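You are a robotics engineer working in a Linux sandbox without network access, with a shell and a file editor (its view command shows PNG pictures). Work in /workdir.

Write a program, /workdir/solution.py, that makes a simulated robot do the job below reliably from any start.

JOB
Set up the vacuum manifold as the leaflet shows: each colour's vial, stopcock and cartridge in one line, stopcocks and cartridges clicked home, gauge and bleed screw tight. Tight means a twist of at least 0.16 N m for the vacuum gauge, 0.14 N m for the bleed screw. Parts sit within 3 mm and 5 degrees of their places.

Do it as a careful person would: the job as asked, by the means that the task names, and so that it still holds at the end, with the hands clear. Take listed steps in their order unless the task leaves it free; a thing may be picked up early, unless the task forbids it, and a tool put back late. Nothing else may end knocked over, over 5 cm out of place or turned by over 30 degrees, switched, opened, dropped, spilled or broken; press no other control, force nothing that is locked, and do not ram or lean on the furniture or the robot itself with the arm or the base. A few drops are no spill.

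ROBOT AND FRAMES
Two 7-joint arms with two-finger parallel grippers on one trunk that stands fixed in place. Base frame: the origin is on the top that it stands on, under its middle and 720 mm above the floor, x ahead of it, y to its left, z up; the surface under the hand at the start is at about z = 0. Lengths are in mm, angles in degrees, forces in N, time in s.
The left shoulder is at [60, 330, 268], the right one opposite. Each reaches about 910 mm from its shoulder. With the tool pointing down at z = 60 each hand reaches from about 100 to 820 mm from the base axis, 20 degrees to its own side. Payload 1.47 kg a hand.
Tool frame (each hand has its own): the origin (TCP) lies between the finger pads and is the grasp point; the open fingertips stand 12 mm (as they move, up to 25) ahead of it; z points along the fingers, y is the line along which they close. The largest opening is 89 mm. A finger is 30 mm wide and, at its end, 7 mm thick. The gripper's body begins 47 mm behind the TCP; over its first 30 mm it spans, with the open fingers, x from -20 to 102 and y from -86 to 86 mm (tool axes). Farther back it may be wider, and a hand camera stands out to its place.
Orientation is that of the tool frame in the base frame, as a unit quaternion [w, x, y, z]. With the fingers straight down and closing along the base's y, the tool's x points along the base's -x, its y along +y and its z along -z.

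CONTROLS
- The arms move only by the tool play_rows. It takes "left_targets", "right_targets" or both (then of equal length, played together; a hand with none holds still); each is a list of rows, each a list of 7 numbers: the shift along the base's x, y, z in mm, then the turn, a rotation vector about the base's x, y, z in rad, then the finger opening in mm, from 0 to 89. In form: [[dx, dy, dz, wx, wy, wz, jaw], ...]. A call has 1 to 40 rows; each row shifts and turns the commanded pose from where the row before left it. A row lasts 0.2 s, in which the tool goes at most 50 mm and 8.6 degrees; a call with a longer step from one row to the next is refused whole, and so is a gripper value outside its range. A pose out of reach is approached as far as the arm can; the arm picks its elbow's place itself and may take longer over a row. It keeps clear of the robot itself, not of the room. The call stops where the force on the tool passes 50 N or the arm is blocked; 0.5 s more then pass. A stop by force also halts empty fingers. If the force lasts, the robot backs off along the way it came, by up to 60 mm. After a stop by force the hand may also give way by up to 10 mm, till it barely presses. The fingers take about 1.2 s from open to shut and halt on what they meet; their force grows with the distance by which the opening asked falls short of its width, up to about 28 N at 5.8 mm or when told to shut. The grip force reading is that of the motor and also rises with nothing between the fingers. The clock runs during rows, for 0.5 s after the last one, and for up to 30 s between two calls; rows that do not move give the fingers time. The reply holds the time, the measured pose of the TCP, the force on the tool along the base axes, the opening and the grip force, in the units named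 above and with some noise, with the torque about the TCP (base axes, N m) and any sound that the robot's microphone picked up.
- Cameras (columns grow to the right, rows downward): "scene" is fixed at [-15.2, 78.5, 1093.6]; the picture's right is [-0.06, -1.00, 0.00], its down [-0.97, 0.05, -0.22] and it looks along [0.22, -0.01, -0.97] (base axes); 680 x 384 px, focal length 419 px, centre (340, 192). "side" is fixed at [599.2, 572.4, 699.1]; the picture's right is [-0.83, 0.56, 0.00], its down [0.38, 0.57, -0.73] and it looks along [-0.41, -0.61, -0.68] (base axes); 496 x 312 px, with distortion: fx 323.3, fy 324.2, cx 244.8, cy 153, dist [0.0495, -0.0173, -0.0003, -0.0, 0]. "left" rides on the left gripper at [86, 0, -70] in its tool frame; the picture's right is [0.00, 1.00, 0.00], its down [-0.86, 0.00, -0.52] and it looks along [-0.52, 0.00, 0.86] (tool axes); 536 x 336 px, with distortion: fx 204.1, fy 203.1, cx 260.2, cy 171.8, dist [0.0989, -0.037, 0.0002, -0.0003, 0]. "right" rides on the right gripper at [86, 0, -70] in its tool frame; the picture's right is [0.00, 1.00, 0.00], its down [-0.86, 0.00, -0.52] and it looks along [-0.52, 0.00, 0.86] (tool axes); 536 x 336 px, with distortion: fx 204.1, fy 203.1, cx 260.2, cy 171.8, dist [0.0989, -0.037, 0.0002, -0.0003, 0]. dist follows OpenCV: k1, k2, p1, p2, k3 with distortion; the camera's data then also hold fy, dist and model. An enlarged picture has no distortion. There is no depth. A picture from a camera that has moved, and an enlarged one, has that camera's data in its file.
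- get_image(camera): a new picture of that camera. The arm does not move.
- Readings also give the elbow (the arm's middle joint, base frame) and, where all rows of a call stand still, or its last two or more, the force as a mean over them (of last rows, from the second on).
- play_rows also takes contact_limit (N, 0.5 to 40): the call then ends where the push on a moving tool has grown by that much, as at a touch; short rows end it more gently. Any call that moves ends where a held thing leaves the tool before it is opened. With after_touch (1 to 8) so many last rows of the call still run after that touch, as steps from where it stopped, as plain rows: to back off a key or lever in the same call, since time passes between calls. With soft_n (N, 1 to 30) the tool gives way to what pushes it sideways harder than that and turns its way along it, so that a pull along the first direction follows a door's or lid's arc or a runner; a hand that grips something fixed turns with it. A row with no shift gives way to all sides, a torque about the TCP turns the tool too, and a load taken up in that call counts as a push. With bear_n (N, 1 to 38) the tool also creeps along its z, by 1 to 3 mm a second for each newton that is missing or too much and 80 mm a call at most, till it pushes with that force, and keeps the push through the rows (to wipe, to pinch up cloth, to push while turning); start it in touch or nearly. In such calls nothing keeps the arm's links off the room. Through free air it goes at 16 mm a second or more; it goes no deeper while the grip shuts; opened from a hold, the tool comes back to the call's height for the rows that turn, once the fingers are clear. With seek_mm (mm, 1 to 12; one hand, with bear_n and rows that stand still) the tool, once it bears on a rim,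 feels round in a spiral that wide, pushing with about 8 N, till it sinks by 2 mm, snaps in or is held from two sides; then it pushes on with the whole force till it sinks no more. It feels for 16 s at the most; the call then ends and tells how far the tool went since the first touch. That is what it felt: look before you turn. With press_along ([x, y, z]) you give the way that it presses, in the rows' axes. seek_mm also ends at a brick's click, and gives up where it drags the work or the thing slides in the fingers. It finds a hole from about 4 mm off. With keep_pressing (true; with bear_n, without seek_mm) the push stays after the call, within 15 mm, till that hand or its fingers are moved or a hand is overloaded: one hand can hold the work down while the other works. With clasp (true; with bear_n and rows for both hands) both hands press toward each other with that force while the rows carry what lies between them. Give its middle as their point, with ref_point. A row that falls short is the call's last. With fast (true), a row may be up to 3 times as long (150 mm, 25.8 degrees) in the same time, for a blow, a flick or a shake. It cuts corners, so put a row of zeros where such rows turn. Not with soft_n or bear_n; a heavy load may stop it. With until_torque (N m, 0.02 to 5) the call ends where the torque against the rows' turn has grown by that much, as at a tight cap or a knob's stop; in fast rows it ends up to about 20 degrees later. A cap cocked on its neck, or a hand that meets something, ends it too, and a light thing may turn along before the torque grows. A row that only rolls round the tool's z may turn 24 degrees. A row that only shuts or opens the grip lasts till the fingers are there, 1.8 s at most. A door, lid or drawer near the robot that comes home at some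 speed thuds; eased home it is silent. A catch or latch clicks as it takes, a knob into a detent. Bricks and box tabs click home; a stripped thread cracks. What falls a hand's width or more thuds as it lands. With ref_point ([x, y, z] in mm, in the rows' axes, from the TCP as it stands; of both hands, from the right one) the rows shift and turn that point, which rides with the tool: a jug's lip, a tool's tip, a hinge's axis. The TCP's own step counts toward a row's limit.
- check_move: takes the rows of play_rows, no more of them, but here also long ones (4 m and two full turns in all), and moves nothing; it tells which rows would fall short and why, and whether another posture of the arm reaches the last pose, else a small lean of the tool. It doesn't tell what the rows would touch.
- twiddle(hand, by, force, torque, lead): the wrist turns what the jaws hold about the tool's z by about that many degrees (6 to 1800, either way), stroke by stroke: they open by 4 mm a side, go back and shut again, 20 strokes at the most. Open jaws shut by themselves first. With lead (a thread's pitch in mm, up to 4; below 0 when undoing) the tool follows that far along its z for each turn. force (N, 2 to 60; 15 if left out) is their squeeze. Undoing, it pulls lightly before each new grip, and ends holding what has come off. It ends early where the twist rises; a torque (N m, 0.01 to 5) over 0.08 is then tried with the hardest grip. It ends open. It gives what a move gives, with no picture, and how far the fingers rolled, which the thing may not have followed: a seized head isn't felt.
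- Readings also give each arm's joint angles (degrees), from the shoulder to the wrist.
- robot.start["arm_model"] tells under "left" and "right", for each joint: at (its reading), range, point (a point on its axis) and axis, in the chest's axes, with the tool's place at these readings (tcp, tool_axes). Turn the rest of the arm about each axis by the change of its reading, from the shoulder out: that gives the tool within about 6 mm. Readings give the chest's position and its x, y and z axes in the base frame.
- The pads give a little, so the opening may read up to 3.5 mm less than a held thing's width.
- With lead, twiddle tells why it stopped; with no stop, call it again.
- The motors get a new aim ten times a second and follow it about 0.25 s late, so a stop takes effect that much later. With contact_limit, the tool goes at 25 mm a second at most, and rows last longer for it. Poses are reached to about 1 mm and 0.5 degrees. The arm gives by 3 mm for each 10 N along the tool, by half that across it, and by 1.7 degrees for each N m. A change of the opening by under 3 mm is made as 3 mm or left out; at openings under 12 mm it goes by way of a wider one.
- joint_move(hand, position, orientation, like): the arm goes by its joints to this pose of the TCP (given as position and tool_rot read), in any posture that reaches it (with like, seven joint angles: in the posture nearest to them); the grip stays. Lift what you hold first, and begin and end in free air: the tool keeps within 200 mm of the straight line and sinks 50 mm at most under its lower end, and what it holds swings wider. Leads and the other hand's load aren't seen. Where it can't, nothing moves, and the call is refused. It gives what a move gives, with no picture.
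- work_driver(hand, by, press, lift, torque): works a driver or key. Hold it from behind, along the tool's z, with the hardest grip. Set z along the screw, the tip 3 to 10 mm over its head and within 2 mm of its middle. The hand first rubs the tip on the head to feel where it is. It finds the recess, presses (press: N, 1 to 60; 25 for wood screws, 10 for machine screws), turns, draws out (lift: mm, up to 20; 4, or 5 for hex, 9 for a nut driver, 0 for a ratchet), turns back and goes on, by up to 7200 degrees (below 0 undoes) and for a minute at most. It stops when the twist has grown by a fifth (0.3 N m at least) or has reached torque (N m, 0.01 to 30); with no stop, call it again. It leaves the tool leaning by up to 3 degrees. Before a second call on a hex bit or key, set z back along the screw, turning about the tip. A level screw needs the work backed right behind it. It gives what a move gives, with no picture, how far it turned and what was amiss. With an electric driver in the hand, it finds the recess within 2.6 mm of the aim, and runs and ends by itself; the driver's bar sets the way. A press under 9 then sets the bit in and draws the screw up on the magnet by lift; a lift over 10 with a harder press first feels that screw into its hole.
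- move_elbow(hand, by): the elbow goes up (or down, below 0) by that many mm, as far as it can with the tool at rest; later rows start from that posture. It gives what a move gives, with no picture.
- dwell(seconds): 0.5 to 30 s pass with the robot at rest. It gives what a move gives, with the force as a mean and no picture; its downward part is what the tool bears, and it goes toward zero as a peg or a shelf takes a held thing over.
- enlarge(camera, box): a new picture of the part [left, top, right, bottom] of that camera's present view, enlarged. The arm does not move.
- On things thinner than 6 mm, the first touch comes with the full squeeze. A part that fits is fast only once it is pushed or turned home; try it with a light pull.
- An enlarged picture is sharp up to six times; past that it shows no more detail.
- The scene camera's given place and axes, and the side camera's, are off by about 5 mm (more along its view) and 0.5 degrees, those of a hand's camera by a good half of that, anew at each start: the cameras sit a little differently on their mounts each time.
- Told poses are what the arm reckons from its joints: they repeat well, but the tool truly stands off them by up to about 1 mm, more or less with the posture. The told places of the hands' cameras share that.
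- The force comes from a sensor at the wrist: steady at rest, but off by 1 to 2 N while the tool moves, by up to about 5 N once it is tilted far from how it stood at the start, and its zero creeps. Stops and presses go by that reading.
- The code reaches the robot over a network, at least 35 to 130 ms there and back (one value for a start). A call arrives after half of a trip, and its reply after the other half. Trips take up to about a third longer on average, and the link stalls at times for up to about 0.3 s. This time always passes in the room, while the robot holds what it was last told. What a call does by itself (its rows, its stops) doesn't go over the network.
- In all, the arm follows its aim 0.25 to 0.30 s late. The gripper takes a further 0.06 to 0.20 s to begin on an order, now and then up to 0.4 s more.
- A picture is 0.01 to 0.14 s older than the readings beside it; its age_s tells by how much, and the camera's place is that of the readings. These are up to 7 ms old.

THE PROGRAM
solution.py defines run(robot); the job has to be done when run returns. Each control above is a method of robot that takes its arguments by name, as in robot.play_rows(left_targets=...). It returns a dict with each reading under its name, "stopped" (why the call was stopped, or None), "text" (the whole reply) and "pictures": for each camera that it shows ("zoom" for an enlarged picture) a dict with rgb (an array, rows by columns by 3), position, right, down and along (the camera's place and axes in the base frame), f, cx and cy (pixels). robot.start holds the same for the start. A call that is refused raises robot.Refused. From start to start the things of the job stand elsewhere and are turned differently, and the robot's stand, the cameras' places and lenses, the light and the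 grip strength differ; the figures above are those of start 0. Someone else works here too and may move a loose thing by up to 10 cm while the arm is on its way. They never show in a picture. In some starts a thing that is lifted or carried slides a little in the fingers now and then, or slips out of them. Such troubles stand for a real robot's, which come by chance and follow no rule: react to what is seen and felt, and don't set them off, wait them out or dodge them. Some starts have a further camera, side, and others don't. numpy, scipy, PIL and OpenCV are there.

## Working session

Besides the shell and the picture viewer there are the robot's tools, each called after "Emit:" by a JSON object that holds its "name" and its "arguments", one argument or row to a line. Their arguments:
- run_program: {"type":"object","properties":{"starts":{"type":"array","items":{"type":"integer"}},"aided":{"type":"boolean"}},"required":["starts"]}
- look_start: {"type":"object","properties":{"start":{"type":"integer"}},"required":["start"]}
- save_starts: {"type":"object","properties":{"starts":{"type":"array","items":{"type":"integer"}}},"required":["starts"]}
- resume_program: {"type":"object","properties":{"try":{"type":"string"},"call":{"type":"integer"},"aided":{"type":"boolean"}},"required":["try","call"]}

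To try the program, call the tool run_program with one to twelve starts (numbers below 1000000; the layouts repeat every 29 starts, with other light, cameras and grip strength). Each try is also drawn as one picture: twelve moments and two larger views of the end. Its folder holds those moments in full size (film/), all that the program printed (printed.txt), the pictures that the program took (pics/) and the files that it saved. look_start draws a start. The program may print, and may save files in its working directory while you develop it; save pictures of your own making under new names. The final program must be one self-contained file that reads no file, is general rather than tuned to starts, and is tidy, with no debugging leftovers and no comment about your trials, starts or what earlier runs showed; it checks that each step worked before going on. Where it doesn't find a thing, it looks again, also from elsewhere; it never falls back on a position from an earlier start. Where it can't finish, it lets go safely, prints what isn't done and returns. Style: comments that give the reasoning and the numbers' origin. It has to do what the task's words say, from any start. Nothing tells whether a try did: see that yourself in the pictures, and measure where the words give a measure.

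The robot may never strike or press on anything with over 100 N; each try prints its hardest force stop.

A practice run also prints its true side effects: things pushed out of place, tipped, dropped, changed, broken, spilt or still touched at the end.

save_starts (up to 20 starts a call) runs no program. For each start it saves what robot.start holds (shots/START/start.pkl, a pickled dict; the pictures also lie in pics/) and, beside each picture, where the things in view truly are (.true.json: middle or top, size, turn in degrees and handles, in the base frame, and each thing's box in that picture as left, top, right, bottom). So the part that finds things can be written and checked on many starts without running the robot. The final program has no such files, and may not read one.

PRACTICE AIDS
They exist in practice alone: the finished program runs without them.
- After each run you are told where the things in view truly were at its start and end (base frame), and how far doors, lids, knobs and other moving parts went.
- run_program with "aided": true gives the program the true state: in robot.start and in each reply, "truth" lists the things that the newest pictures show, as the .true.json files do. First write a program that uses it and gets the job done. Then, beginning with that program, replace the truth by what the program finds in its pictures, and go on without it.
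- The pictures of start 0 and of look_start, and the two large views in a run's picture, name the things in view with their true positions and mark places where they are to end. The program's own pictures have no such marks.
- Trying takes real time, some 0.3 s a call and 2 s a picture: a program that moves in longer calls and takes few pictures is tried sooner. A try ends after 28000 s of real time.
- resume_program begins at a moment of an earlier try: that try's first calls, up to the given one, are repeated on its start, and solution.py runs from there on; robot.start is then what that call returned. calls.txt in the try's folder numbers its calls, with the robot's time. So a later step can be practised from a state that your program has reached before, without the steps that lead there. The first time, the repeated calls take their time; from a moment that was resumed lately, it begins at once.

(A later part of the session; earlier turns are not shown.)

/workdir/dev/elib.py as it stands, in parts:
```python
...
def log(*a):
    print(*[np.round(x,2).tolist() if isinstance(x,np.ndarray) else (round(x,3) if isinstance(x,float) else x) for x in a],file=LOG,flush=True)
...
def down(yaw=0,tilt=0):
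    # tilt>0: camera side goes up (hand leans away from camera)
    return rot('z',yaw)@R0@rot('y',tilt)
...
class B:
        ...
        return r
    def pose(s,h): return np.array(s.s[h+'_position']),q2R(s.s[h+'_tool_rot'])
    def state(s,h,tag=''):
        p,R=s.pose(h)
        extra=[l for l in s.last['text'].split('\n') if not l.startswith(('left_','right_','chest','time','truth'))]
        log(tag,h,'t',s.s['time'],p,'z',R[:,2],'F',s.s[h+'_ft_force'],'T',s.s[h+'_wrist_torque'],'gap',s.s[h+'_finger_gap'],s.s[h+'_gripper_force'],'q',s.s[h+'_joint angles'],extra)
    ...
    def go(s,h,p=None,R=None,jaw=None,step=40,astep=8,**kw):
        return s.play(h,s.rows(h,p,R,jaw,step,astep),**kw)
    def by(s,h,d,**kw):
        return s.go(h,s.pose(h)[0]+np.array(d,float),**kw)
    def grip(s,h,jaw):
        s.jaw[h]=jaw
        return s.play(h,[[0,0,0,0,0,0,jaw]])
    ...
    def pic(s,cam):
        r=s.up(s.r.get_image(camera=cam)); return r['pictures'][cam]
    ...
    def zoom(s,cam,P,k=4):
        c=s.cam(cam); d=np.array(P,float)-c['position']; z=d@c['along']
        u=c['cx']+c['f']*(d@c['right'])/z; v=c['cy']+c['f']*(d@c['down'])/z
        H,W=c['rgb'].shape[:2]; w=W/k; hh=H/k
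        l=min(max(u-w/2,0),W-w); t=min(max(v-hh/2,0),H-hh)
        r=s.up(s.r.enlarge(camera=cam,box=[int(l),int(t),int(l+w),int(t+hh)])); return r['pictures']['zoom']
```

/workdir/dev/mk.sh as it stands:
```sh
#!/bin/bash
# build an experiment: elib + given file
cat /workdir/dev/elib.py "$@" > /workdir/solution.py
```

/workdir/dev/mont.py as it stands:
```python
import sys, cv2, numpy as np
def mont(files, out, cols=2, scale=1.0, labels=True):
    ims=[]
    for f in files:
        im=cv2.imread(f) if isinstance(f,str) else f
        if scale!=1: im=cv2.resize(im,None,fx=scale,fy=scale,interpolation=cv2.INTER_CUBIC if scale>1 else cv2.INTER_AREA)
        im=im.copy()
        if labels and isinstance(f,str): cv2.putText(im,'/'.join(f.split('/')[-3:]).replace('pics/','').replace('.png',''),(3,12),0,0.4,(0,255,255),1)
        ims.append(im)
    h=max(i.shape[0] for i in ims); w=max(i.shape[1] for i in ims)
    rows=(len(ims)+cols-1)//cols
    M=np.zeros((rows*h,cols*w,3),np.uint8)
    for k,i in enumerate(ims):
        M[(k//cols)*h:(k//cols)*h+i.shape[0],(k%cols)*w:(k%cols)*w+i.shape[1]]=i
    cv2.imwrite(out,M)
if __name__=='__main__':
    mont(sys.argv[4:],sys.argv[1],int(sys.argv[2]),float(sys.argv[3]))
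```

Emit:
{"name": "run_program", "arguments": {
  "starts": [0],
  "aided": true
}}

```text
start 0: the program ran to its end; ended at 76 s after 52 calls; force stops 0; side effects: none; picture: runs/005_start0/film.png
truly, at the start (base frame, mm): manifold lid middle [131.0, 59.0, 19.0], turned 93.0 degrees; red collection vial middle [347.0, 313.0, 42.0], turned -76.0 degrees; yellow collection vial middle [258.0, 290.0, 42.0], turned -76.0 degrees; green collection vial middle [392.0, 324.0, 42.0], turned -76.0 degrees; blue collection vial middle [303.0, 301.0, 42.0], turned -76.0 degrees; vacuum gauge middle [345.0, -359.0, 19.0], turned -73.0 degrees; bleed screw middle [39.0, -175.0, 15.0], turned -120.0 degrees; red stopcock middle [437.0, 77.0, 6.0], turned -179.0 degrees; yellow stopcock middle [366.0, -88.0, 5.0], turned -163.0 degrees; green stopcock middle [391.0, -331.0, 6.0], turned 29.0 degrees; blue stopcock middle [45.0, -93.0, 6.0], turned 142.0 degrees; red cartridge middle [392.0, 191.0, 9.0], turned 47.0 degrees; yellow cartridge middle [383.0, 8.0, 9.0], turned -164.0 degrees; green cartridge middle [415.0, -79.0, 9.0], turned -135.0 degrees; blue cartridge middle [106.0, -154.0, 9.0], turned 15.0 degrees; leaflet middle [559.0, 60.0, 133.0], turned -90.0 degrees
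truly, at the end (base frame, mm): manifold lid middle [131.0, 59.0, 19.0], turned 93.0 degrees; red collection vial middle [347.0, 313.0, 42.0], turned -76.0 degrees; yellow collection vial middle [258.0, 290.0, 42.0], turned -76.0 degrees; green collection vial middle [392.0, 324.0, 42.0], turned -76.0 degrees; blue collection vial middle [303.0, 301.0, 42.0], turned -76.0 degrees; vacuum gauge middle [345.0, -359.0, 19.0], turned -73.0 degrees; bleed screw middle [39.0, -175.0, 15.0], turned -120.0 degrees; red stopcock middle [437.0, 77.0, 6.0], turned -179.0 degrees; yellow stopcock middle [366.0, -88.0, 5.0], turned -163.0 degrees; green stopcock middle [391.0, -331.0, 6.0], turned 29.0 degrees; blue stopcock middle [45.0, -93.0, 6.0], turned 142.0 degrees; red cartridge middle [392.0, 191.0, 9.0], turned 47.0 degrees; yellow cartridge middle [383.0, 8.0, 9.0], turned -164.0 degrees; green cartridge middle [415.0, -79.0, 9.0], turned -135.0 degrees; blue cartridge middle [106.0, -154.0, 9.0], turned 15.0 degrees; fittings holder middle [270.0, -195.0, 8.0], turned -90.0 degrees
```

```bash
cd /workdir; d=$(ls -d runs/* | tail -1); ls $d $d/pics | tr '\n' ' '; cut -c1-330 $d/log.txt
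```

```text
runs/005_start0: calls.txt film film.png log.txt pics printed.txt solution.py  runs/005_start0/pics: 000_left.json 000_left.png 000_right.json 000_right.png 000_scene.json 000_scene.png 000_side.json 000_side.png 036_left.json 036_left.png 037_zoom.json 037_zoom.png 039_left.json 039_left.png 040_zoom.json 040_zoom.png 042_left.json 042_left.png 044_zoom.json 044_zoom.png 046_left.json 046_left.png 047_zoom.json 047_zoom.png 050_left.json 050_left.png 051_zoom.json 051_zoom.png 052_zoom.json 052_zoom.png 053_zoom.json 053_zoom.png 054_zoom.json 054_zoom.png 055_zoom.json 055_zoom.png 059_left.json 059_left.png 060_zoom.json 060_zoom.png 061_zoom.json 061_zoom.png 062_zoom.json 062_zoom.png [{'name': 'manifold lid', 'centre': [131.0, 59.0, 19.0], 'size': [250.0, 82.0, 38.0], 'yaw': 93.0, 'tilt': 0, 'foot_top_z': [0.0, 38.0]}, {'name': 'red collection vial', 'centre': [347.0, 313.0, 42.0], 'size': [16.0, 16.0, 74.0], 'yaw': -76.0, 'tilt': 0, 'foot_top_z': [5.0, 79.0]}, {'name': 'yellow collection vial', 'centre': [2
above right t 3.7 [245.3, -334.0, 199.6] z [0.0, 0.0, -1.0] F [0.1, 0.4, 0.1] T [-0.05, 0.03, 0.0] gap 88.8 0.1 q [41.8, -76.1, -31.6, 164.2, -30.6, 89.6, -146.4] ["right hand out of reach, approached as far as the arm can: row 1 (row 1: the arm would meet the robot's body; short by 37.0 mm and 0.0 degrees)", "right joints allow
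touch 89 right t 9.9 [245.3, -333.6, 174.3] z [0.0, 0.0, -1.0] F [0.4, -0.4, -0.1] T [0.06, 0.06, 0.0] gap 88.8 0.0 q [68.0, -99.2, -46.0, 164.4, -49.0, 109.8, -123.8] ["right joints allow a turn about the tool's z of: [0.0, -60.0]"]
above right t 13.3 [244.6, -334.8, 188.2] z [0.0, 0.0, -1.0] F [0.3, -0.3, -0.1] T [0.05, 0.06, 0.0] gap 60.0 0.0 q [73.1, -101.4, -43.5, 161.9, -47.7, 114.0, -120.4] ["right hand out of reach, approached as far as the arm can: row 1 (row 1: the arm would meet the robot's body; short by 34.0 mm and 0.0 degrees)", "right joints a
touch 60 right t 18.9 [244.8, -334.2, 162.5] z [0.0, 0.0, -1.0] F [0.3, -0.2, -0.1] T [0.03, 0.04, 0.01] gap 60.0 0.0 q [66.0, -100.0, -48.1, 166.2, -50.9, 109.0, -124.9] ["right joints allow a turn about the tool's z of: [360.0, -60.0]"]
above right t 22.6 [228.2, -358.6, 123.6] z [0.0, 0.0, -1.0] F [0.0, -0.4, -0.1] T [0.06, 0.01, 0.0] gap 40.0 0.0 q [56.6, -114.3, -56.8, 172.3, -60.0, 118.3, -130.8] ["right hand out of reach, approached as far as the arm can: row 2 (row 2: the arm would meet the robot's body; short by 4.0 mm and 0.0 degrees)", "right joints al
touch 40 right t 28.2 [227.8, -358.5, 122.4] z [0.0, 0.0, -1.0] F [0.6, -0.2, -0.5] T [0.03, 0.1, 0.0] gap 40.0 0.0 q [57.1, -115.6, -57.1, 172.4, -60.5, 119.4, -130.3] ["right joints allow a turn about the tool's z of: [0.0, -40.0]"]
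above right t 31.1 [225.7, -362.1, 127.4] z [0.0, 0.0, -1.0] F [0.3, -0.3, -0.1] T [0.05, 0.05, 0.01] gap 24.8 0.0 q [53.3, -111.3, -55.1, 172.5, -57.8, 115.4, -133.5] ["right hand out of reach, approached as far as the arm can: row 1 (row 1: the arm would meet the robot's body; short by 28.0 mm and 0.0 degrees)", "right joints 
touch 25 right t 36.8 [225.6, -361.9, 125.3] z [0.0, 0.0, -1.0] F [0.1, -0.5, 0.2] T [0.07, 0.03, 0.01] gap 24.8 0.0 q [55.3, -114.6, -55.9, 172.4, -59.2, 118.6, -131.9] ["right joints allow a turn about the tool's z of: [0.0, -40.0]"]
above right t 39.7 [223.1, -366.6, 129.2] z [0.0, 0.0, -1.0] F [0.5, -0.6, -0.3] T [0.09, 0.07, 0.0] gap 16.0 0.1 q [51.0, -110.6, -54.1, 172.6, -56.8, 114.7, -135.7] ["right hand out of reach, approached as far as the arm can: row 1 (row 1: the arm would meet the robot's body; short by 27.0 mm and 0.0 degrees)", "right joints a
touch 16 right t 45.4 [223.1, -366.8, 127.0] z [0.0, -0.0, -1.0] F [0.2, -0.1, -0.3] T [0.01, 0.03, 0.01] gap 16.0 0.0 q [53.1, -113.8, -55.1, 172.5, -58.3, 117.9, -133.9] ["right joints allow a turn about the tool's z of: [0.0, -40.0]"]
above right t 48.3 [220.1, -370.1, 129.7] z [0.0, -0.0, -1.0] F [0.3, 0.0, -0.4] T [0.01, 0.04, 0.01] gap 0.0 22.1 q [48.5, -109.9, -53.5, 173.0, -56.0, 113.9, -137.7] ["right hand out of reach, approached as far as the arm can: row 1 (row 1: the arm would meet the robot's body; short by 26.0 mm and 0.0 degrees)", "right joints 
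touch 0 right t 53.9 [220.3, -370.1, 128.7] z [0.0, -0.0, -1.0] F [0.6, -0.3, -0.1] T [0.05, 0.09, 0.0] gap 0.0 23.3 q [49.5, -111.5, -54.0, 173.0, -56.7, 115.4, -136.9] ["right joints allow a turn about the tool's z of: [0.0, -40.0]"]
 left t 59.0 [209.0, 59.5, 149.6] z [0.0, 0.0, -1.0] F [0.2, -0.6, 0.2] T [0.08, 0.05, 0.01] gap 88.8 0.0 q [68.0, -26.0, -6.8, 155.3, -4.1, 50.7, -115.4] ["left joints allow a turn about the tool's z of: [110.0, -340.0]"]
 left t 60.7 [330.6, 60.3, 189.5] z [-0.0, 0.0, -1.0] F [-0.4, -0.6, -0.1] T [0.1, -0.03, 0.01] gap 88.8 0.1 q [62.5, -14.7, -16.9, 138.2, -5.0, 56.1, -131.0] ["left joints allow a turn about the tool's z of: [50.0, -320.0]"]
 left t 63.9 [329.5, 198.9, 190.7] z [0.0, -0.01, -1.0] F [-0.1, -0.3, 0.2] T [0.05, -0.02, 0.0] gap 88.8 0.1 q [38.5, -33.0, -11.9, 152.7, -7.2, 59.6, -57.7] ["left joints allow a turn about the tool's z of: [170.0, -280.0]"]
 left t 66.3 [330.4, 60.5, 190.1] z [0.0, 0.0, -1.0] F [-0.1, 0.0, 0.2] T [0.0, -0.01, 0.01] gap 88.8 0.1 q [46.3, -14.2, -1.2, 138.3, -0.6, 56.0, -44.7] ["left joints allow a turn about the tool's z of: [140.0, -230.0]"]
 left t 70.2 [249.2, 60.1, 149.6] z [-0.0, 0.0, -1.0] F [0.0, -0.2, -0.1] T [0.03, 0.01, 0.0] gap 88.8 0.0 q [40.9, -21.6, 14.0, 151.4, 6.6, 50.1, 39.6] ["left joints allow a turn about the tool's z of: [270.0, -180.0]"]
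 left t 75.5 [299.1, -100.1, 250.4] z [0.0, 0.01, -1.0] F [-0.1, -0.6, -0.1] T [0.09, -0.01, 0.01] gap 88.8 0.0 q [43.2, 3.9, 18.3, 108.8, -1.4, 67.8, 142.4] ["left joints allow a turn about the tool's z of: [310.0, -30.0]"]
```

```bash
cd /workdir; d=runs/005_start0/pics; python3 dev/mont.py view/a.png 3 1 $d/0{36_left,37_zoom,40_zoom,44_zoom,47_zoom,50_left,51_zoom,52_zoom,53_zoom,54_zoom,55_zoom,59_left,60_zoom,61_zoom,62_zoom}.png; sed -n 2p runs/005_start0/log.txt
```

```text
above right t 3.7 [245.3, -334.0, 199.6] z [0.0, 0.0, -1.0] F [0.1, 0.4, 0.1] T [-0.05, 0.03, 0.0] gap 88.8 0.1 q [41.8, -76.1, -31.6, 164.2, -30.6, 89.6, -146.4] ["right hand out of reach, approached as far as the arm can: row 1 (row 1: the arm would meet the robot's body; short by 37.0 mm and 0.0 degrees)", "right joints allow a turn about the tool's z of: [330.0, -70.0]"]
```

View /workdir/view/a.png

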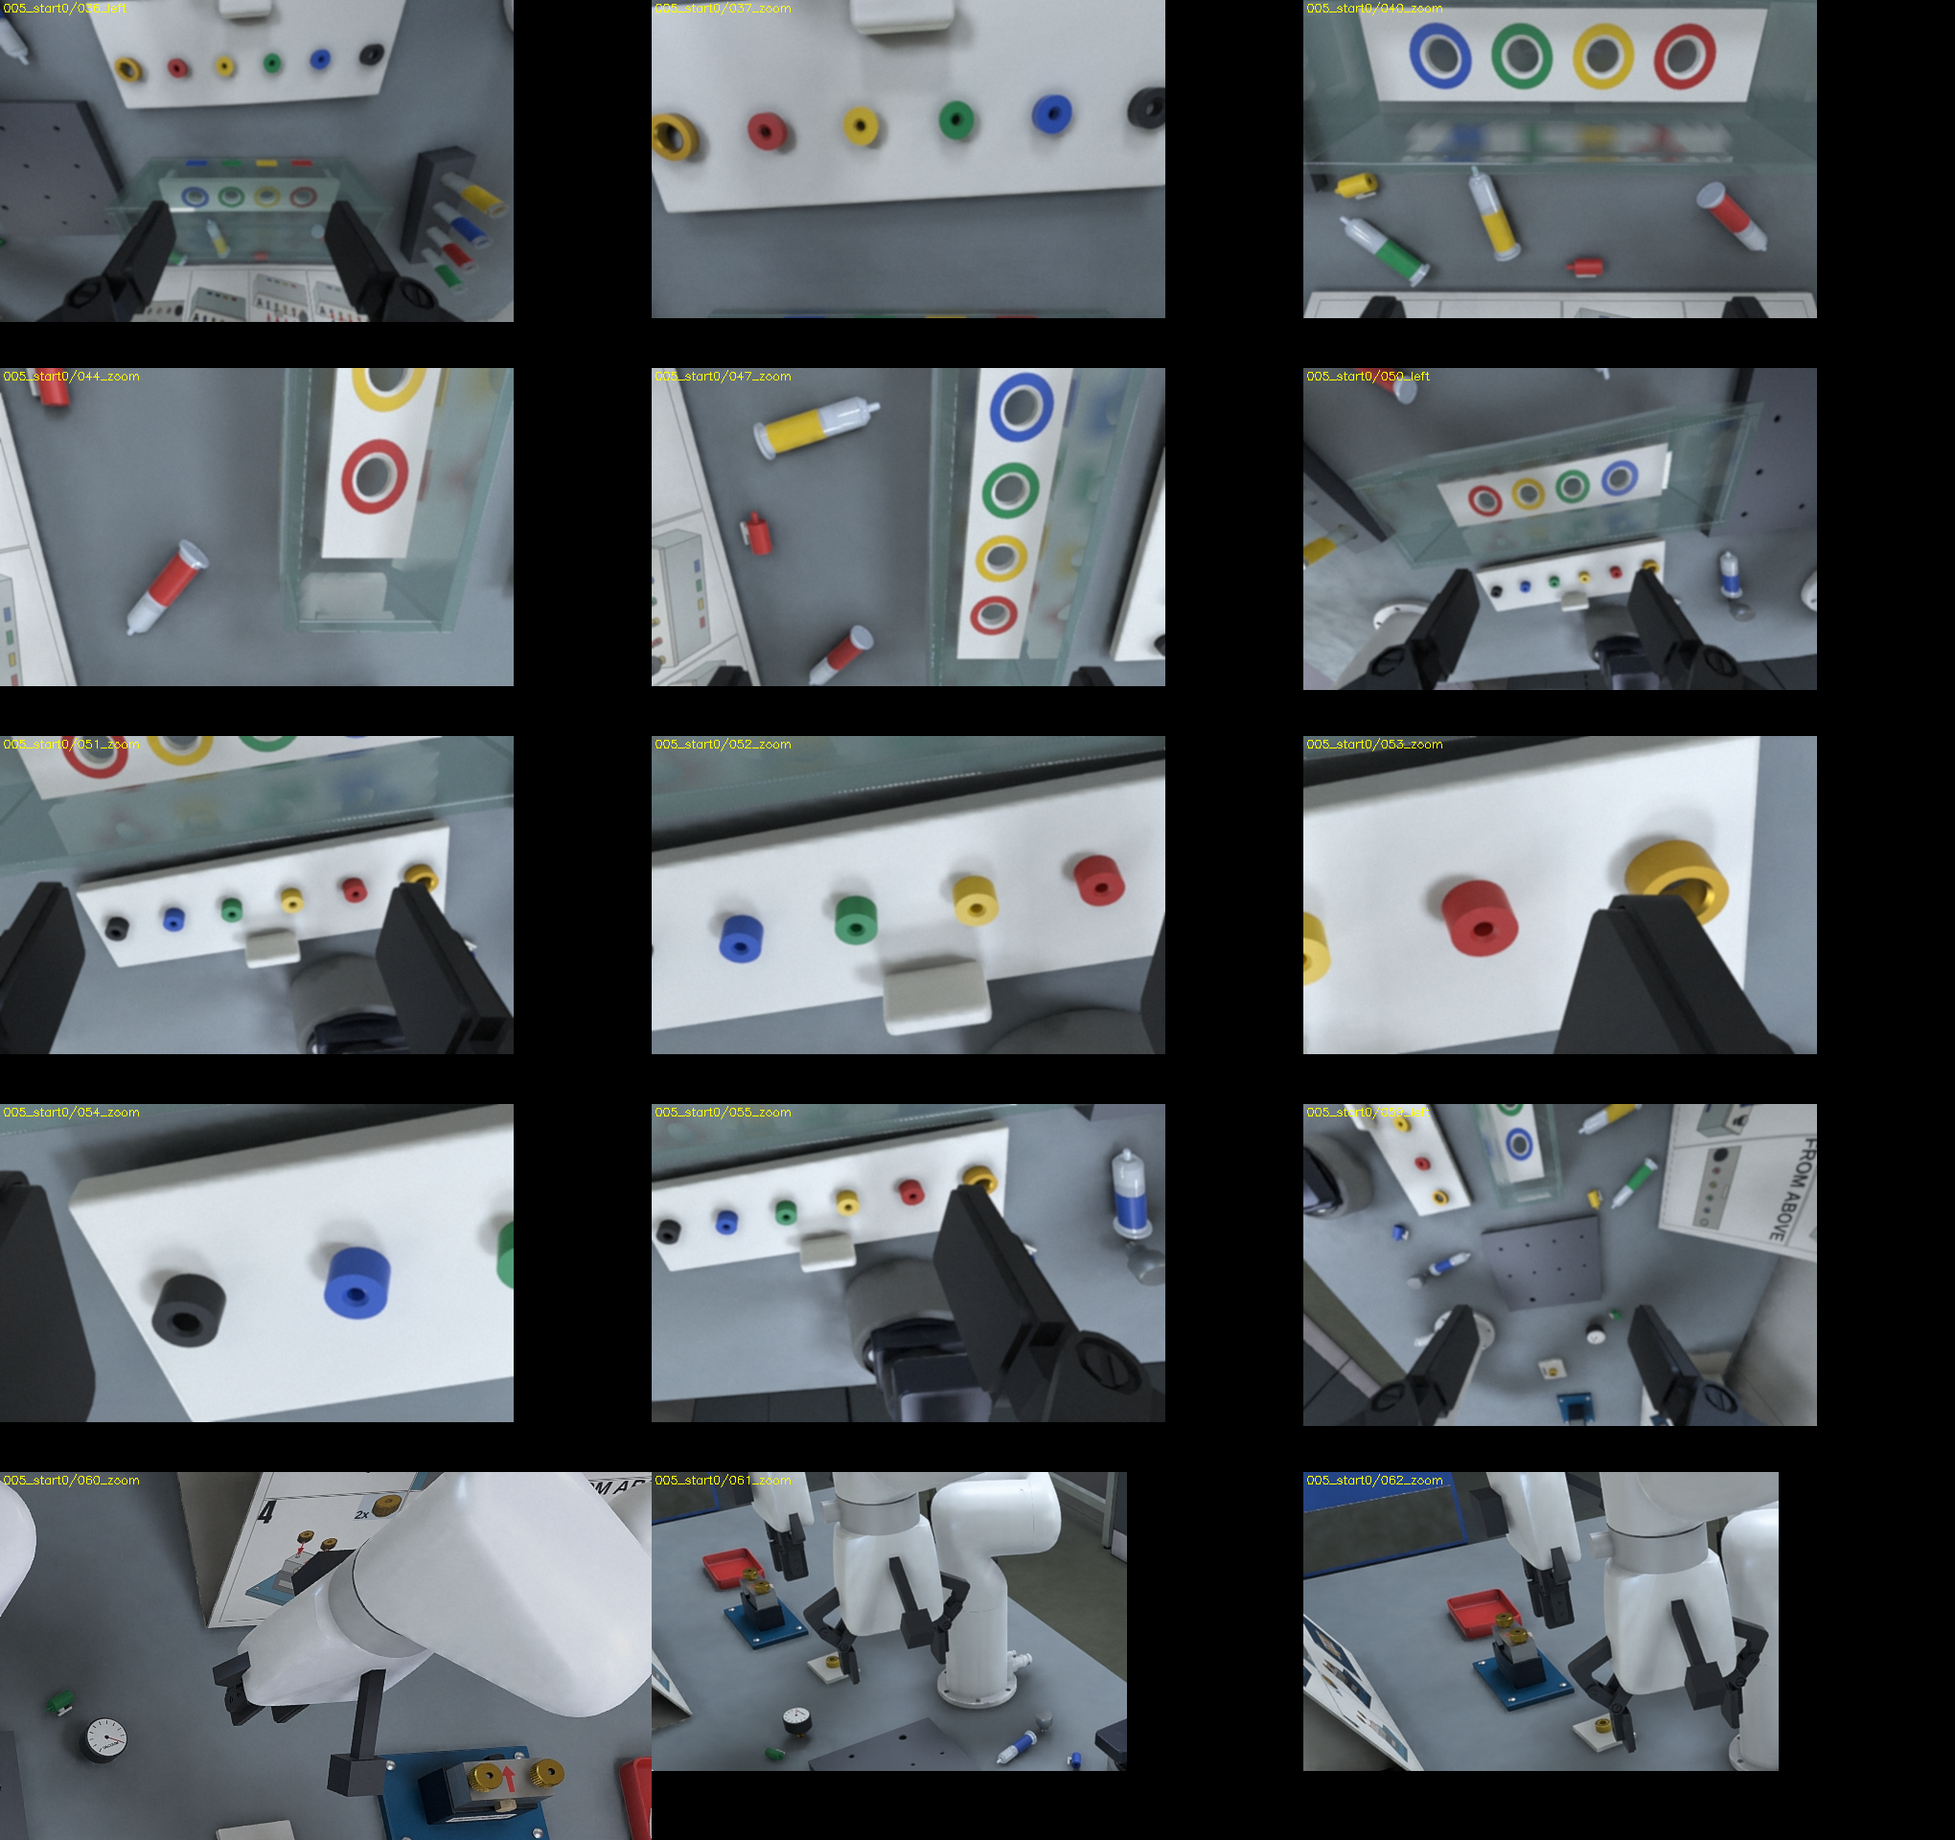

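```bash
cd /workdir; cat > dev/kin0.py <<'EOF'
import numpy as np, pickle
from scipy.spatial.transform import Rotation as Rot
d=pickle.load(open('/workdir/shots/0/start.pkl','rb'))
def fk(m,q):
    R=np.eye(3); t=np.zeros(3); P=[];A=[]
    for p,a,q0,qi in zip(m['point'],m['axis'],m['at'],q):
        p=np.array(p);a=np.array(a)/np.linalg.norm(a)
        P.append(R@p+t);A.append(R@a)
        r=Rot.from_rotvec(a*np.radians(qi-q0)).as_matrix()
        t=t+R@(p-r@p); R=R@r
    return R@np.array(m['tcp'])+t, R@np.array(m['tool_axes']).T, np.array(P),np.array(A)
if __name__=='__main__':
    np.set_printoptions(precision=2,suppress=True)
    for h in('left','right'):
        m=d['arm_model'][h]
        p,R,P,A=fk(m,[0]*7); print(h,p,R,P,A,sep='\n')
    c=np.array(d['chest position'])
    print(fk(d['arm_model']['left'],[43.2, 3.9, 18.3, 108.8, -1.4, 67.8, 142.4])[0]+c,[299.1, -100.1, 250.4])
    print(fk(d['arm_model']['right'],[49.5, -111.5, -54.0, 173.0, -56.7, 115.4, -136.9])[0]+c,[220.3, -370.1, 128.7])
EOF
python3 dev/kin0.py
cat > dev/geo.py <<'EOF'
import json, numpy as np, cv2
def load(f):
    c=json.load(open(f.replace('.png','.json')))
    for k in('position','right','down','along'): c[k]=np.array(c[k],float)
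    c['bgr']=cv2.imread(f); c['rgb']=c['bgr'][...,::-1].copy(); return c
def proj(c,P):
    d=np.asarray(P,float)-c['position']; z=d@c['along']; x=d@c['right']/z; y=d@c['down']/z
    if 'dist' in c:
        k1,k2,p1,p2,k3=c['dist']; r=x*x+y*y; s=1+k1*r+k2*r*r+k3*r**3
        x,y=x*s+2*p1*x*y+p2*(r+2*x*x), y*s+p1*(r+2*y*y)+2*p2*x*y
    return np.stack([c['cx']+c['f']*x,c['cy']+c.get('fy',c['f'])*y],-1)
def ortho(c,o,ex,ey,w,h,res):
    u,v=np.meshgrid(np.arange(-w/2,w/2,res),np.arange(-h/2,h/2,res))
    P=np.array(o,float)+u[...,None]*np.array(ex,float)+v[...,None]*np.array(ey,float)
    uv=proj(c,P).astype(np.float32)
    return cv2.remap(c['bgr'],uv[...,0]-.5,uv[...,1]-.5,cv2.INTER_CUBIC)
def grid(im,res,step=10):
    im=im.copy();h,w=im.shape[:2]
    for k in range(-40,41):
        x=int(round(w/2+k*step/res)); y=int(round(h/2+k*step/res))
        if 0<=x<w:
            cv2.line(im,(x,0),(x,8),(0,0,255),1); cv2.putText(im,str(k*step),(x-8,20),0,0.33,(0,0,255))
            im[::6,x]=(255,255,0)
        if 0<=y<h:
            cv2.line(im,(0,y),(8,y),(0,0,255),1); cv2.putText(im,str(k*step),(10,y+4),0,0.33,(0,0,255))
            im[y,::6]=(255,255,0)
    return im
EOF
cat > dev/e2.py <<'EOF'
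def run(robot):
    b=B(robot)
    # table touch with different openings (right hand)
    X=[420,-230]
    b.go('right',X+[120],down(0))
    for jaw in (89,60,40,25,16,0):
        b.grip('right',jaw)
        b.go('right',X+[30],down(0))
        b.by('right',[0,0,-25],step=1,contact_limit=3)
        b.state('right','touch %d'%jaw)
        b.by('right',[0,0,10])
    b.go('right',X+[200],jaw=16)
    # the left camera looks at the right gripper from the side and at the parts from low down
    b.go('right',[330,-150,300],down(0))
    b.go('left',[330,200,330],down(-40))
    b.go('left',[330,200,330],down(100))
    b.go('left',[330,200,330],down(200))
    b.go('left',[330,150,270],down(270,60)); b.state('left'); b.pic('left'); b.zoom('left',[330,-150,350],2); b.zoom('left',[330,-150,300],5)
    b.go('right',[330,-150,300],down(-90)); b.zoom('left',[330,-150,350],2); b.zoom('left',[330,-150,300],5)
    b.grip('right',50); b.zoom('left',[330,-150,350],2)
    b.go('left',[330,200,330],down(270))
    b.go('left',[330,400,330],down(170))
    b.go('right',[330,-150,300],down(-180),jaw=89)
    b.go('right',[370,-200,60],down(-100,50)); b.state('right'); b.pic('right'); b.zoom('right',[345,-359,19],6);  b.zoom('right',[391,-331,6],6)
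    b.go('right',[370,-200,200],down(-100))
    b.go('right',[370,-200,200],down(-200))
    b.go('right',[200,-160,70],down(-180,40)); b.state('right'); b.pic('right'); b.zoom('right',[39,-175,15],6); b.zoom('right',[131,-40,10],4);b.zoom('right',[45,-93,6],6)
EOF
dev/mk.sh dev/e2.py
```

```text
left
[-41.07 330.06 882.32]
[[-1.  0. -0.]
 [ 0. -1. -0.]
 [-0. -0.  1.]]
[[ 60.   330.     0.  ]
 [ 60.   330.     0.  ]
 [ 59.95 330.03 293.01]
 [112.51 330.02 293.08]
 [ 35.   329.97 635.52]
 [ 35.   329.97 635.52]
 [-41.05 330.03 732.52]]
[[ 0.  0. -1.]
 [-0.  1.  0.]
 [ 0.  0. -1.]
 [ 0.  1.  0.]
 [ 0.  0. -1.]
 [ 0.  1.  0.]
 [ 0.  0. -1.]]
right
[ -41.12 -329.89  882.38]
[[-1.  0. -0.]
 [-0. -1.  0.]
 [-0.  0.  1.]]
[[  60.   -330.      0.  ]
 [  60.   -330.      0.  ]
 [  60.05 -330.    293.  ]
 [ 112.49 -330.06  293.04]
 [  34.92 -329.95  635.53]
 [  34.92 -329.95  635.53]
 [ -41.13 -329.96  732.58]]
[[ 0.  0.  1.]
 [-0.  1.  0.]
 [-0.  0.  1.]
 [-0.  1. -0.]
 [-0.  0.  1.]
 [-0.  1. -0.]
 [-0.  0.  1.]]
[ 299.07 -100.25  250.17] [299.1, -100.1, 250.4]
[ 220.27 -369.92  128.49] [220.3, -370.1, 128.7]
```

Emit:
{"name": "run_program", "arguments": {
  "starts": [0]
}}

```text
start 0: the program ran to its end; ended at 77 s after 53 calls; force stops 0; side effects: none; picture: runs/006_start0/film.png
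truly, at the start (base frame, mm): manifold lid middle [131.0, 59.0, 19.0], turned 93.0 degrees; red collection vial middle [347.0, 313.0, 42.0], turned -76.0 degrees; yellow collection vial middle [258.0, 290.0, 42.0], turned -76.0 degrees; green collection vial middle [392.0, 324.0, 42.0], turned -76.0 degrees; blue collection vial middle [303.0, 301.0, 42.0], turned -76.0 degrees; vacuum gauge middle [345.0, -359.0, 19.0], turned -73.0 degrees; bleed screw middle [39.0, -175.0, 15.0], turned -120.0 degrees; red stopcock middle [437.0, 77.0, 6.0], turned -179.0 degrees; yellow stopcock middle [366.0, -88.0, 5.0], turned -163.0 degrees; green stopcock middle [391.0, -331.0, 6.0], turned 29.0 degrees; blue stopcock middle [45.0, -93.0, 6.0], turned 142.0 degrees; red cartridge middle [392.0, 191.0, 9.0], turned 47.0 degrees; yellow cartridge middle [383.0, 8.0, 9.0], turned -164.0 degrees; green cartridge middle [415.0, -79.0, 9.0], turned -135.0 degrees; blue cartridge middle [106.0, -154.0, 9.0], turned 15.0 degrees; leaflet middle [559.0, 60.0, 133.0], turned -90.0 degrees
truly, at the end (base frame, mm): manifold lid middle [131.0, 59.0, 19.0], turned 93.0 degrees; red collection vial middle [347.0, 313.0, 42.0], turned -76.0 degrees; yellow collection vial middle [258.0, 290.0, 42.0], turned -76.0 degrees; green collection vial middle [392.0, 324.0, 42.0], turned -76.0 degrees; blue collection vial middle [303.0, 301.0, 42.0], turned -76.0 degrees; vacuum gauge middle [345.0, -359.0, 19.0], turned -73.0 degrees; bleed screw middle [39.0, -175.0, 15.0], turned -120.0 degrees; red stopcock middle [437.0, 77.0, 6.0], turned -179.0 degrees; yellow stopcock middle [366.0, -88.0, 5.0], turned -163.0 degrees; green stopcock middle [391.0, -331.0, 6.0], turned 29.0 degrees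; blue stopcock middle [45.0, -93.0, 6.0], turned 142.0 degrees; red cartridge middle [392.0, 191.0, 9.0], turned 47.0 degrees; yellow cartridge middle [383.0, 8.0, 9.0], turned -164.0 degrees; green cartridge middle [415.0, -79.0, 9.0], turned -135.0 degrees; blue cartridge middle [106.0, -154.0, 9.0], turned 15.0 degrees; fittings holder middle [270.0, -195.0, 8.0], turned -90.0 degrees
```

```bash
cd /workdir; d=$(ls -d runs/* | tail -1); cut -c1-300 $d/log.txt; python3 dev/mont.py view/a.png 4 0.9 $(ls $d/pics/*.png | grep -v 000_)
```

```text
STOP stopped in row 19 (right hand): the force on the tool changed by as much as was asked; the commanded pose now lies on the row's line, as far along as the tool got
touch 89 right t 8.6 [420.7, -229.3, 12.6] z [0.0, 0.0, -1.0] F [0.3, -0.3, -0.2] T [0.03, 0.07, 0.0] gap 88.8 0.1 q [50.3, 11.3, -32.1, 148.5, 15.7, 22.6, -175.9] ["right joints allow a turn about the tool's z of: [360.0, 0.0]", "stopped in row 19 (right hand): the force on the tool changed by as m
STOP stopped in row 12 (right hand): the force on the tool changed by as much as was asked; the commanded pose now lies on the row's line, as far along as the tool got
touch 60 right t 14.7 [420.4, -230.1, 21.3] z [0.0, 0.0, -1.0] F [0.0, -0.4, 0.2] T [0.07, 0.01, 0.01] gap 60.0 0.1 q [50.7, 9.3, -33.3, 148.7, 12.5, 24.0, -173.7] ["right joints allow a turn about the tool's z of: [360.0, 0.0]", "stopped in row 12 (right hand): the force on the tool changed by as m
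STOP stopped in row 7 (right hand): the force on the tool changed by as much as was asked; the commanded pose now lies on the row's line, as far along as the tool got
touch 40 right t 19.6 [420.4, -230.2, 24.3] z [0.0, 0.0, -1.0] F [0.5, -0.5, -0.2] T [0.07, 0.06, 0.0] gap 40.0 0.0 q [50.7, 8.5, -33.5, 148.8, 11.4, 24.5, -172.9] ["right joints allow a turn about the tool's z of: [360.0, 0.0]", "stopped in row 7 (right hand): the force on the tool changed by as mu
STOP stopped in row 7 (right hand): the force on the tool changed by as much as was asked; the commanded pose now lies on the row's line, as far along as the tool got
touch 25 right t 24.6 [420.4, -229.2, 25.6] z [0.0, 0.0, -1.0] F [0.2, -0.6, 0.1] T [0.1, 0.04, 0.0] gap 24.8 0.0 q [50.5, 8.3, -33.2, 148.7, 11.0, 24.7, -172.4] ["right joints allow a turn about the tool's z of: [360.0, 0.0]", "stopped in row 7 (right hand): the force on the tool changed by as much
STOP stopped in row 7 (right hand): the force on the tool changed by as much as was asked; the commanded pose now lies on the row's line, as far along as the tool got
touch 16 right t 29.6 [420.1, -230.1, 25.5] z [0.0, 0.0, -1.0] F [-0.1, -0.2, 0.5] T [0.04, 0.01, 0.01] gap 16.0 0.0 q [50.1, 8.2, -33.0, 148.9, 10.7, 24.6, -172.4] ["right joints allow a turn about the tool's z of: [360.0, 0.0]", "stopped in row 7 (right hand): the force on the tool changed by as m
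STOP stopped in row 8 (right hand): the force on the tool changed by as much as was asked; the commanded pose now lies on the row's line, as far along as the tool got
touch 0 right t 34.7 [420.5, -230.0, 24.5] z [0.0, 0.0, -1.0] F [0.2, -0.4, 0.5] T [0.05, 0.05, 0.0] gap 0.0 22.8 q [49.7, 8.4, -32.5, 148.8, 10.9, 24.5, -172.5] ["right joints allow a turn about the tool's z of: [360.0, 0.0]", "stopped in row 8 (right hand): the force on the tool changed by as much
 left t 50.9 [330.1, 153.0, 273.3] z [0.03, 0.84, -0.54] F [-0.5, -0.4, 0.0] T [0.02, -0.03, -0.05] gap 88.8 0.0 q [-13.2, 17.3, 77.6, 112.2, -38.0, 119.1, 156.9] ['left hand out of reach, approached as far as the arm can: row 12 (row 12: the arm would meet the other arm; short by 4.0 mm and 5.0 deg
 right t 67.5 [369.7, -199.8, 60.1] z [0.13, 0.76, -0.64] F [0.8, -0.5, -0.3] T [0.1, 0.08, 0.1] gap 88.8 0.1 q [83.1, -45.3, -94.8, 165.3, 23.1, 13.8, -115.3] ["right joints allow a turn about the tool's z of: [320.0, -120.0]"]
 right t 76.1 [227.9, -164.0, 92.3] z [0.55, -0.01, -0.83] F [0.5, -0.5, -0.3] T [0.05, 0.05, 0.04] gap 88.8 0.1 q [120.9, -84.4, -61.9, 181.2, -90.1, 102.2, 123.9] ['right hand out of reach, approached as far as the arm can: row 6 (row 6: joint 4 at its end (1 is at the shoulder); short by 37.0 mm 
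```

View /workdir/view/a.png

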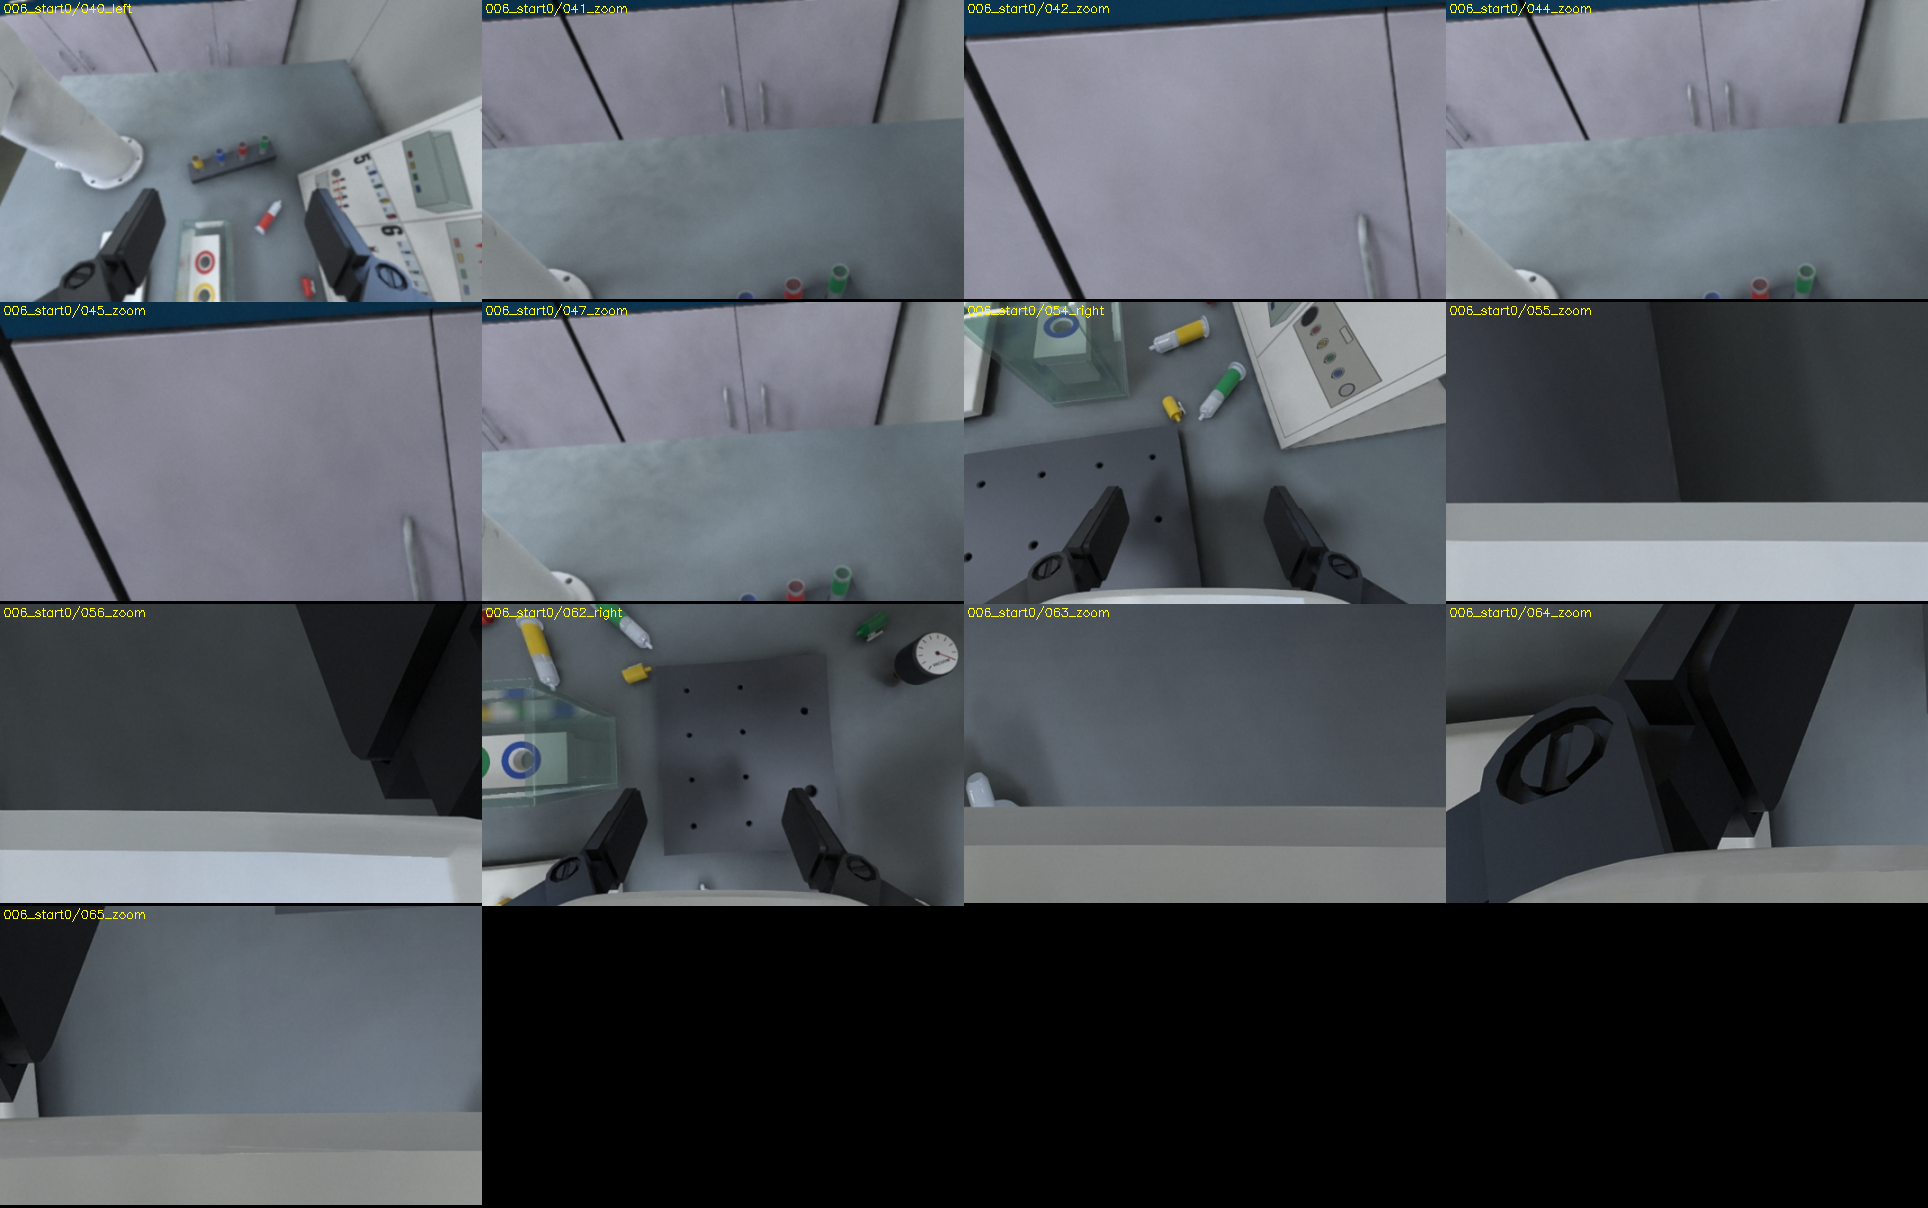

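```bash
cd /workdir
cat > /tmp/m.py <<'EOF'
import sys; sys.path.insert(0,'/workdir/dev')
from geo import *; from mont import mont
from scipy import ndimage as ni
def find(c,P,z,col):
    im=ortho(c,[P[0],P[1],z],[1,0,0],[0,-1,0],90,90,0.25)
    hsv=cv2.cvtColor(im,cv2.COLOR_BGR2HSV); m=hsv[...,1]>140
    l,n=ni.label(m); best=min((k for k in range(1,n+1) if (l==k).sum()>1500),key=lambda k:np.linalg.norm(np.argwhere(l==k).mean(0)-180))
    v,u=np.argwhere(l==best).mean(0); return np.array([P[0]+(u-180)*.25,P[1]-(v-180)*.25,z])
ims=[]
def show(f,P,z,yaw,w,h,res,sh=0):
    c=load(f); o=find(c,P,z,0); a=np.array([np.cos(np.radians(yaw)),np.sin(np.radians(yaw)),0]); b=np.array([a[1],-a[0],0])
    im=ortho(c,o+sh*a,a,b,w,h,res); im=np.clip(im*1.6,0,255).astype(np.uint8); ims.append(grid(im,res,5))
R='/workdir/runs/004_start0/pics/'
show(R+'007_zoom.png',[106,-154],9,15,90,36,0.1,15)
show(R+'006_zoom.png',[383,8],9,-164,90,36,0.1,15)
show(R+'007_zoom.png',[45,-93],6.5,142+90,45,36,0.1)
show(R+'006_zoom.png',[437,77],6.5,-179+90,45,36,0.1)
ims[2]=np.hstack(ims[2:4]); ims.pop()
R='/workdir/runs/003_start0/pics/'
c=load(R+'005_zoom.png'); a=np.array([np.cos(np.radians(93)),np.sin(np.radians(93)),0]); b=np.array([a[1],-a[0],0])
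ims.append(grid(ortho(c,[131,59,20],a,b,270,108,0.3),0.3))
R='/workdir/runs/005_start0/pics/'
c=load(R+'037_zoom.png'); ims.append(grid(ortho(c,[131,59,20],a,b,180,72,0.2),0.2))
c=load(R+'040_zoom.png'); ims.append(grid(ortho(c,[280,60,50],[0,1,0],[1,0,0],180,72,0.2),0.2))
mont(ims,'/workdir/view/a.png',2)
EOF
python3 /tmp/m.py
```

```text
(no output)
```

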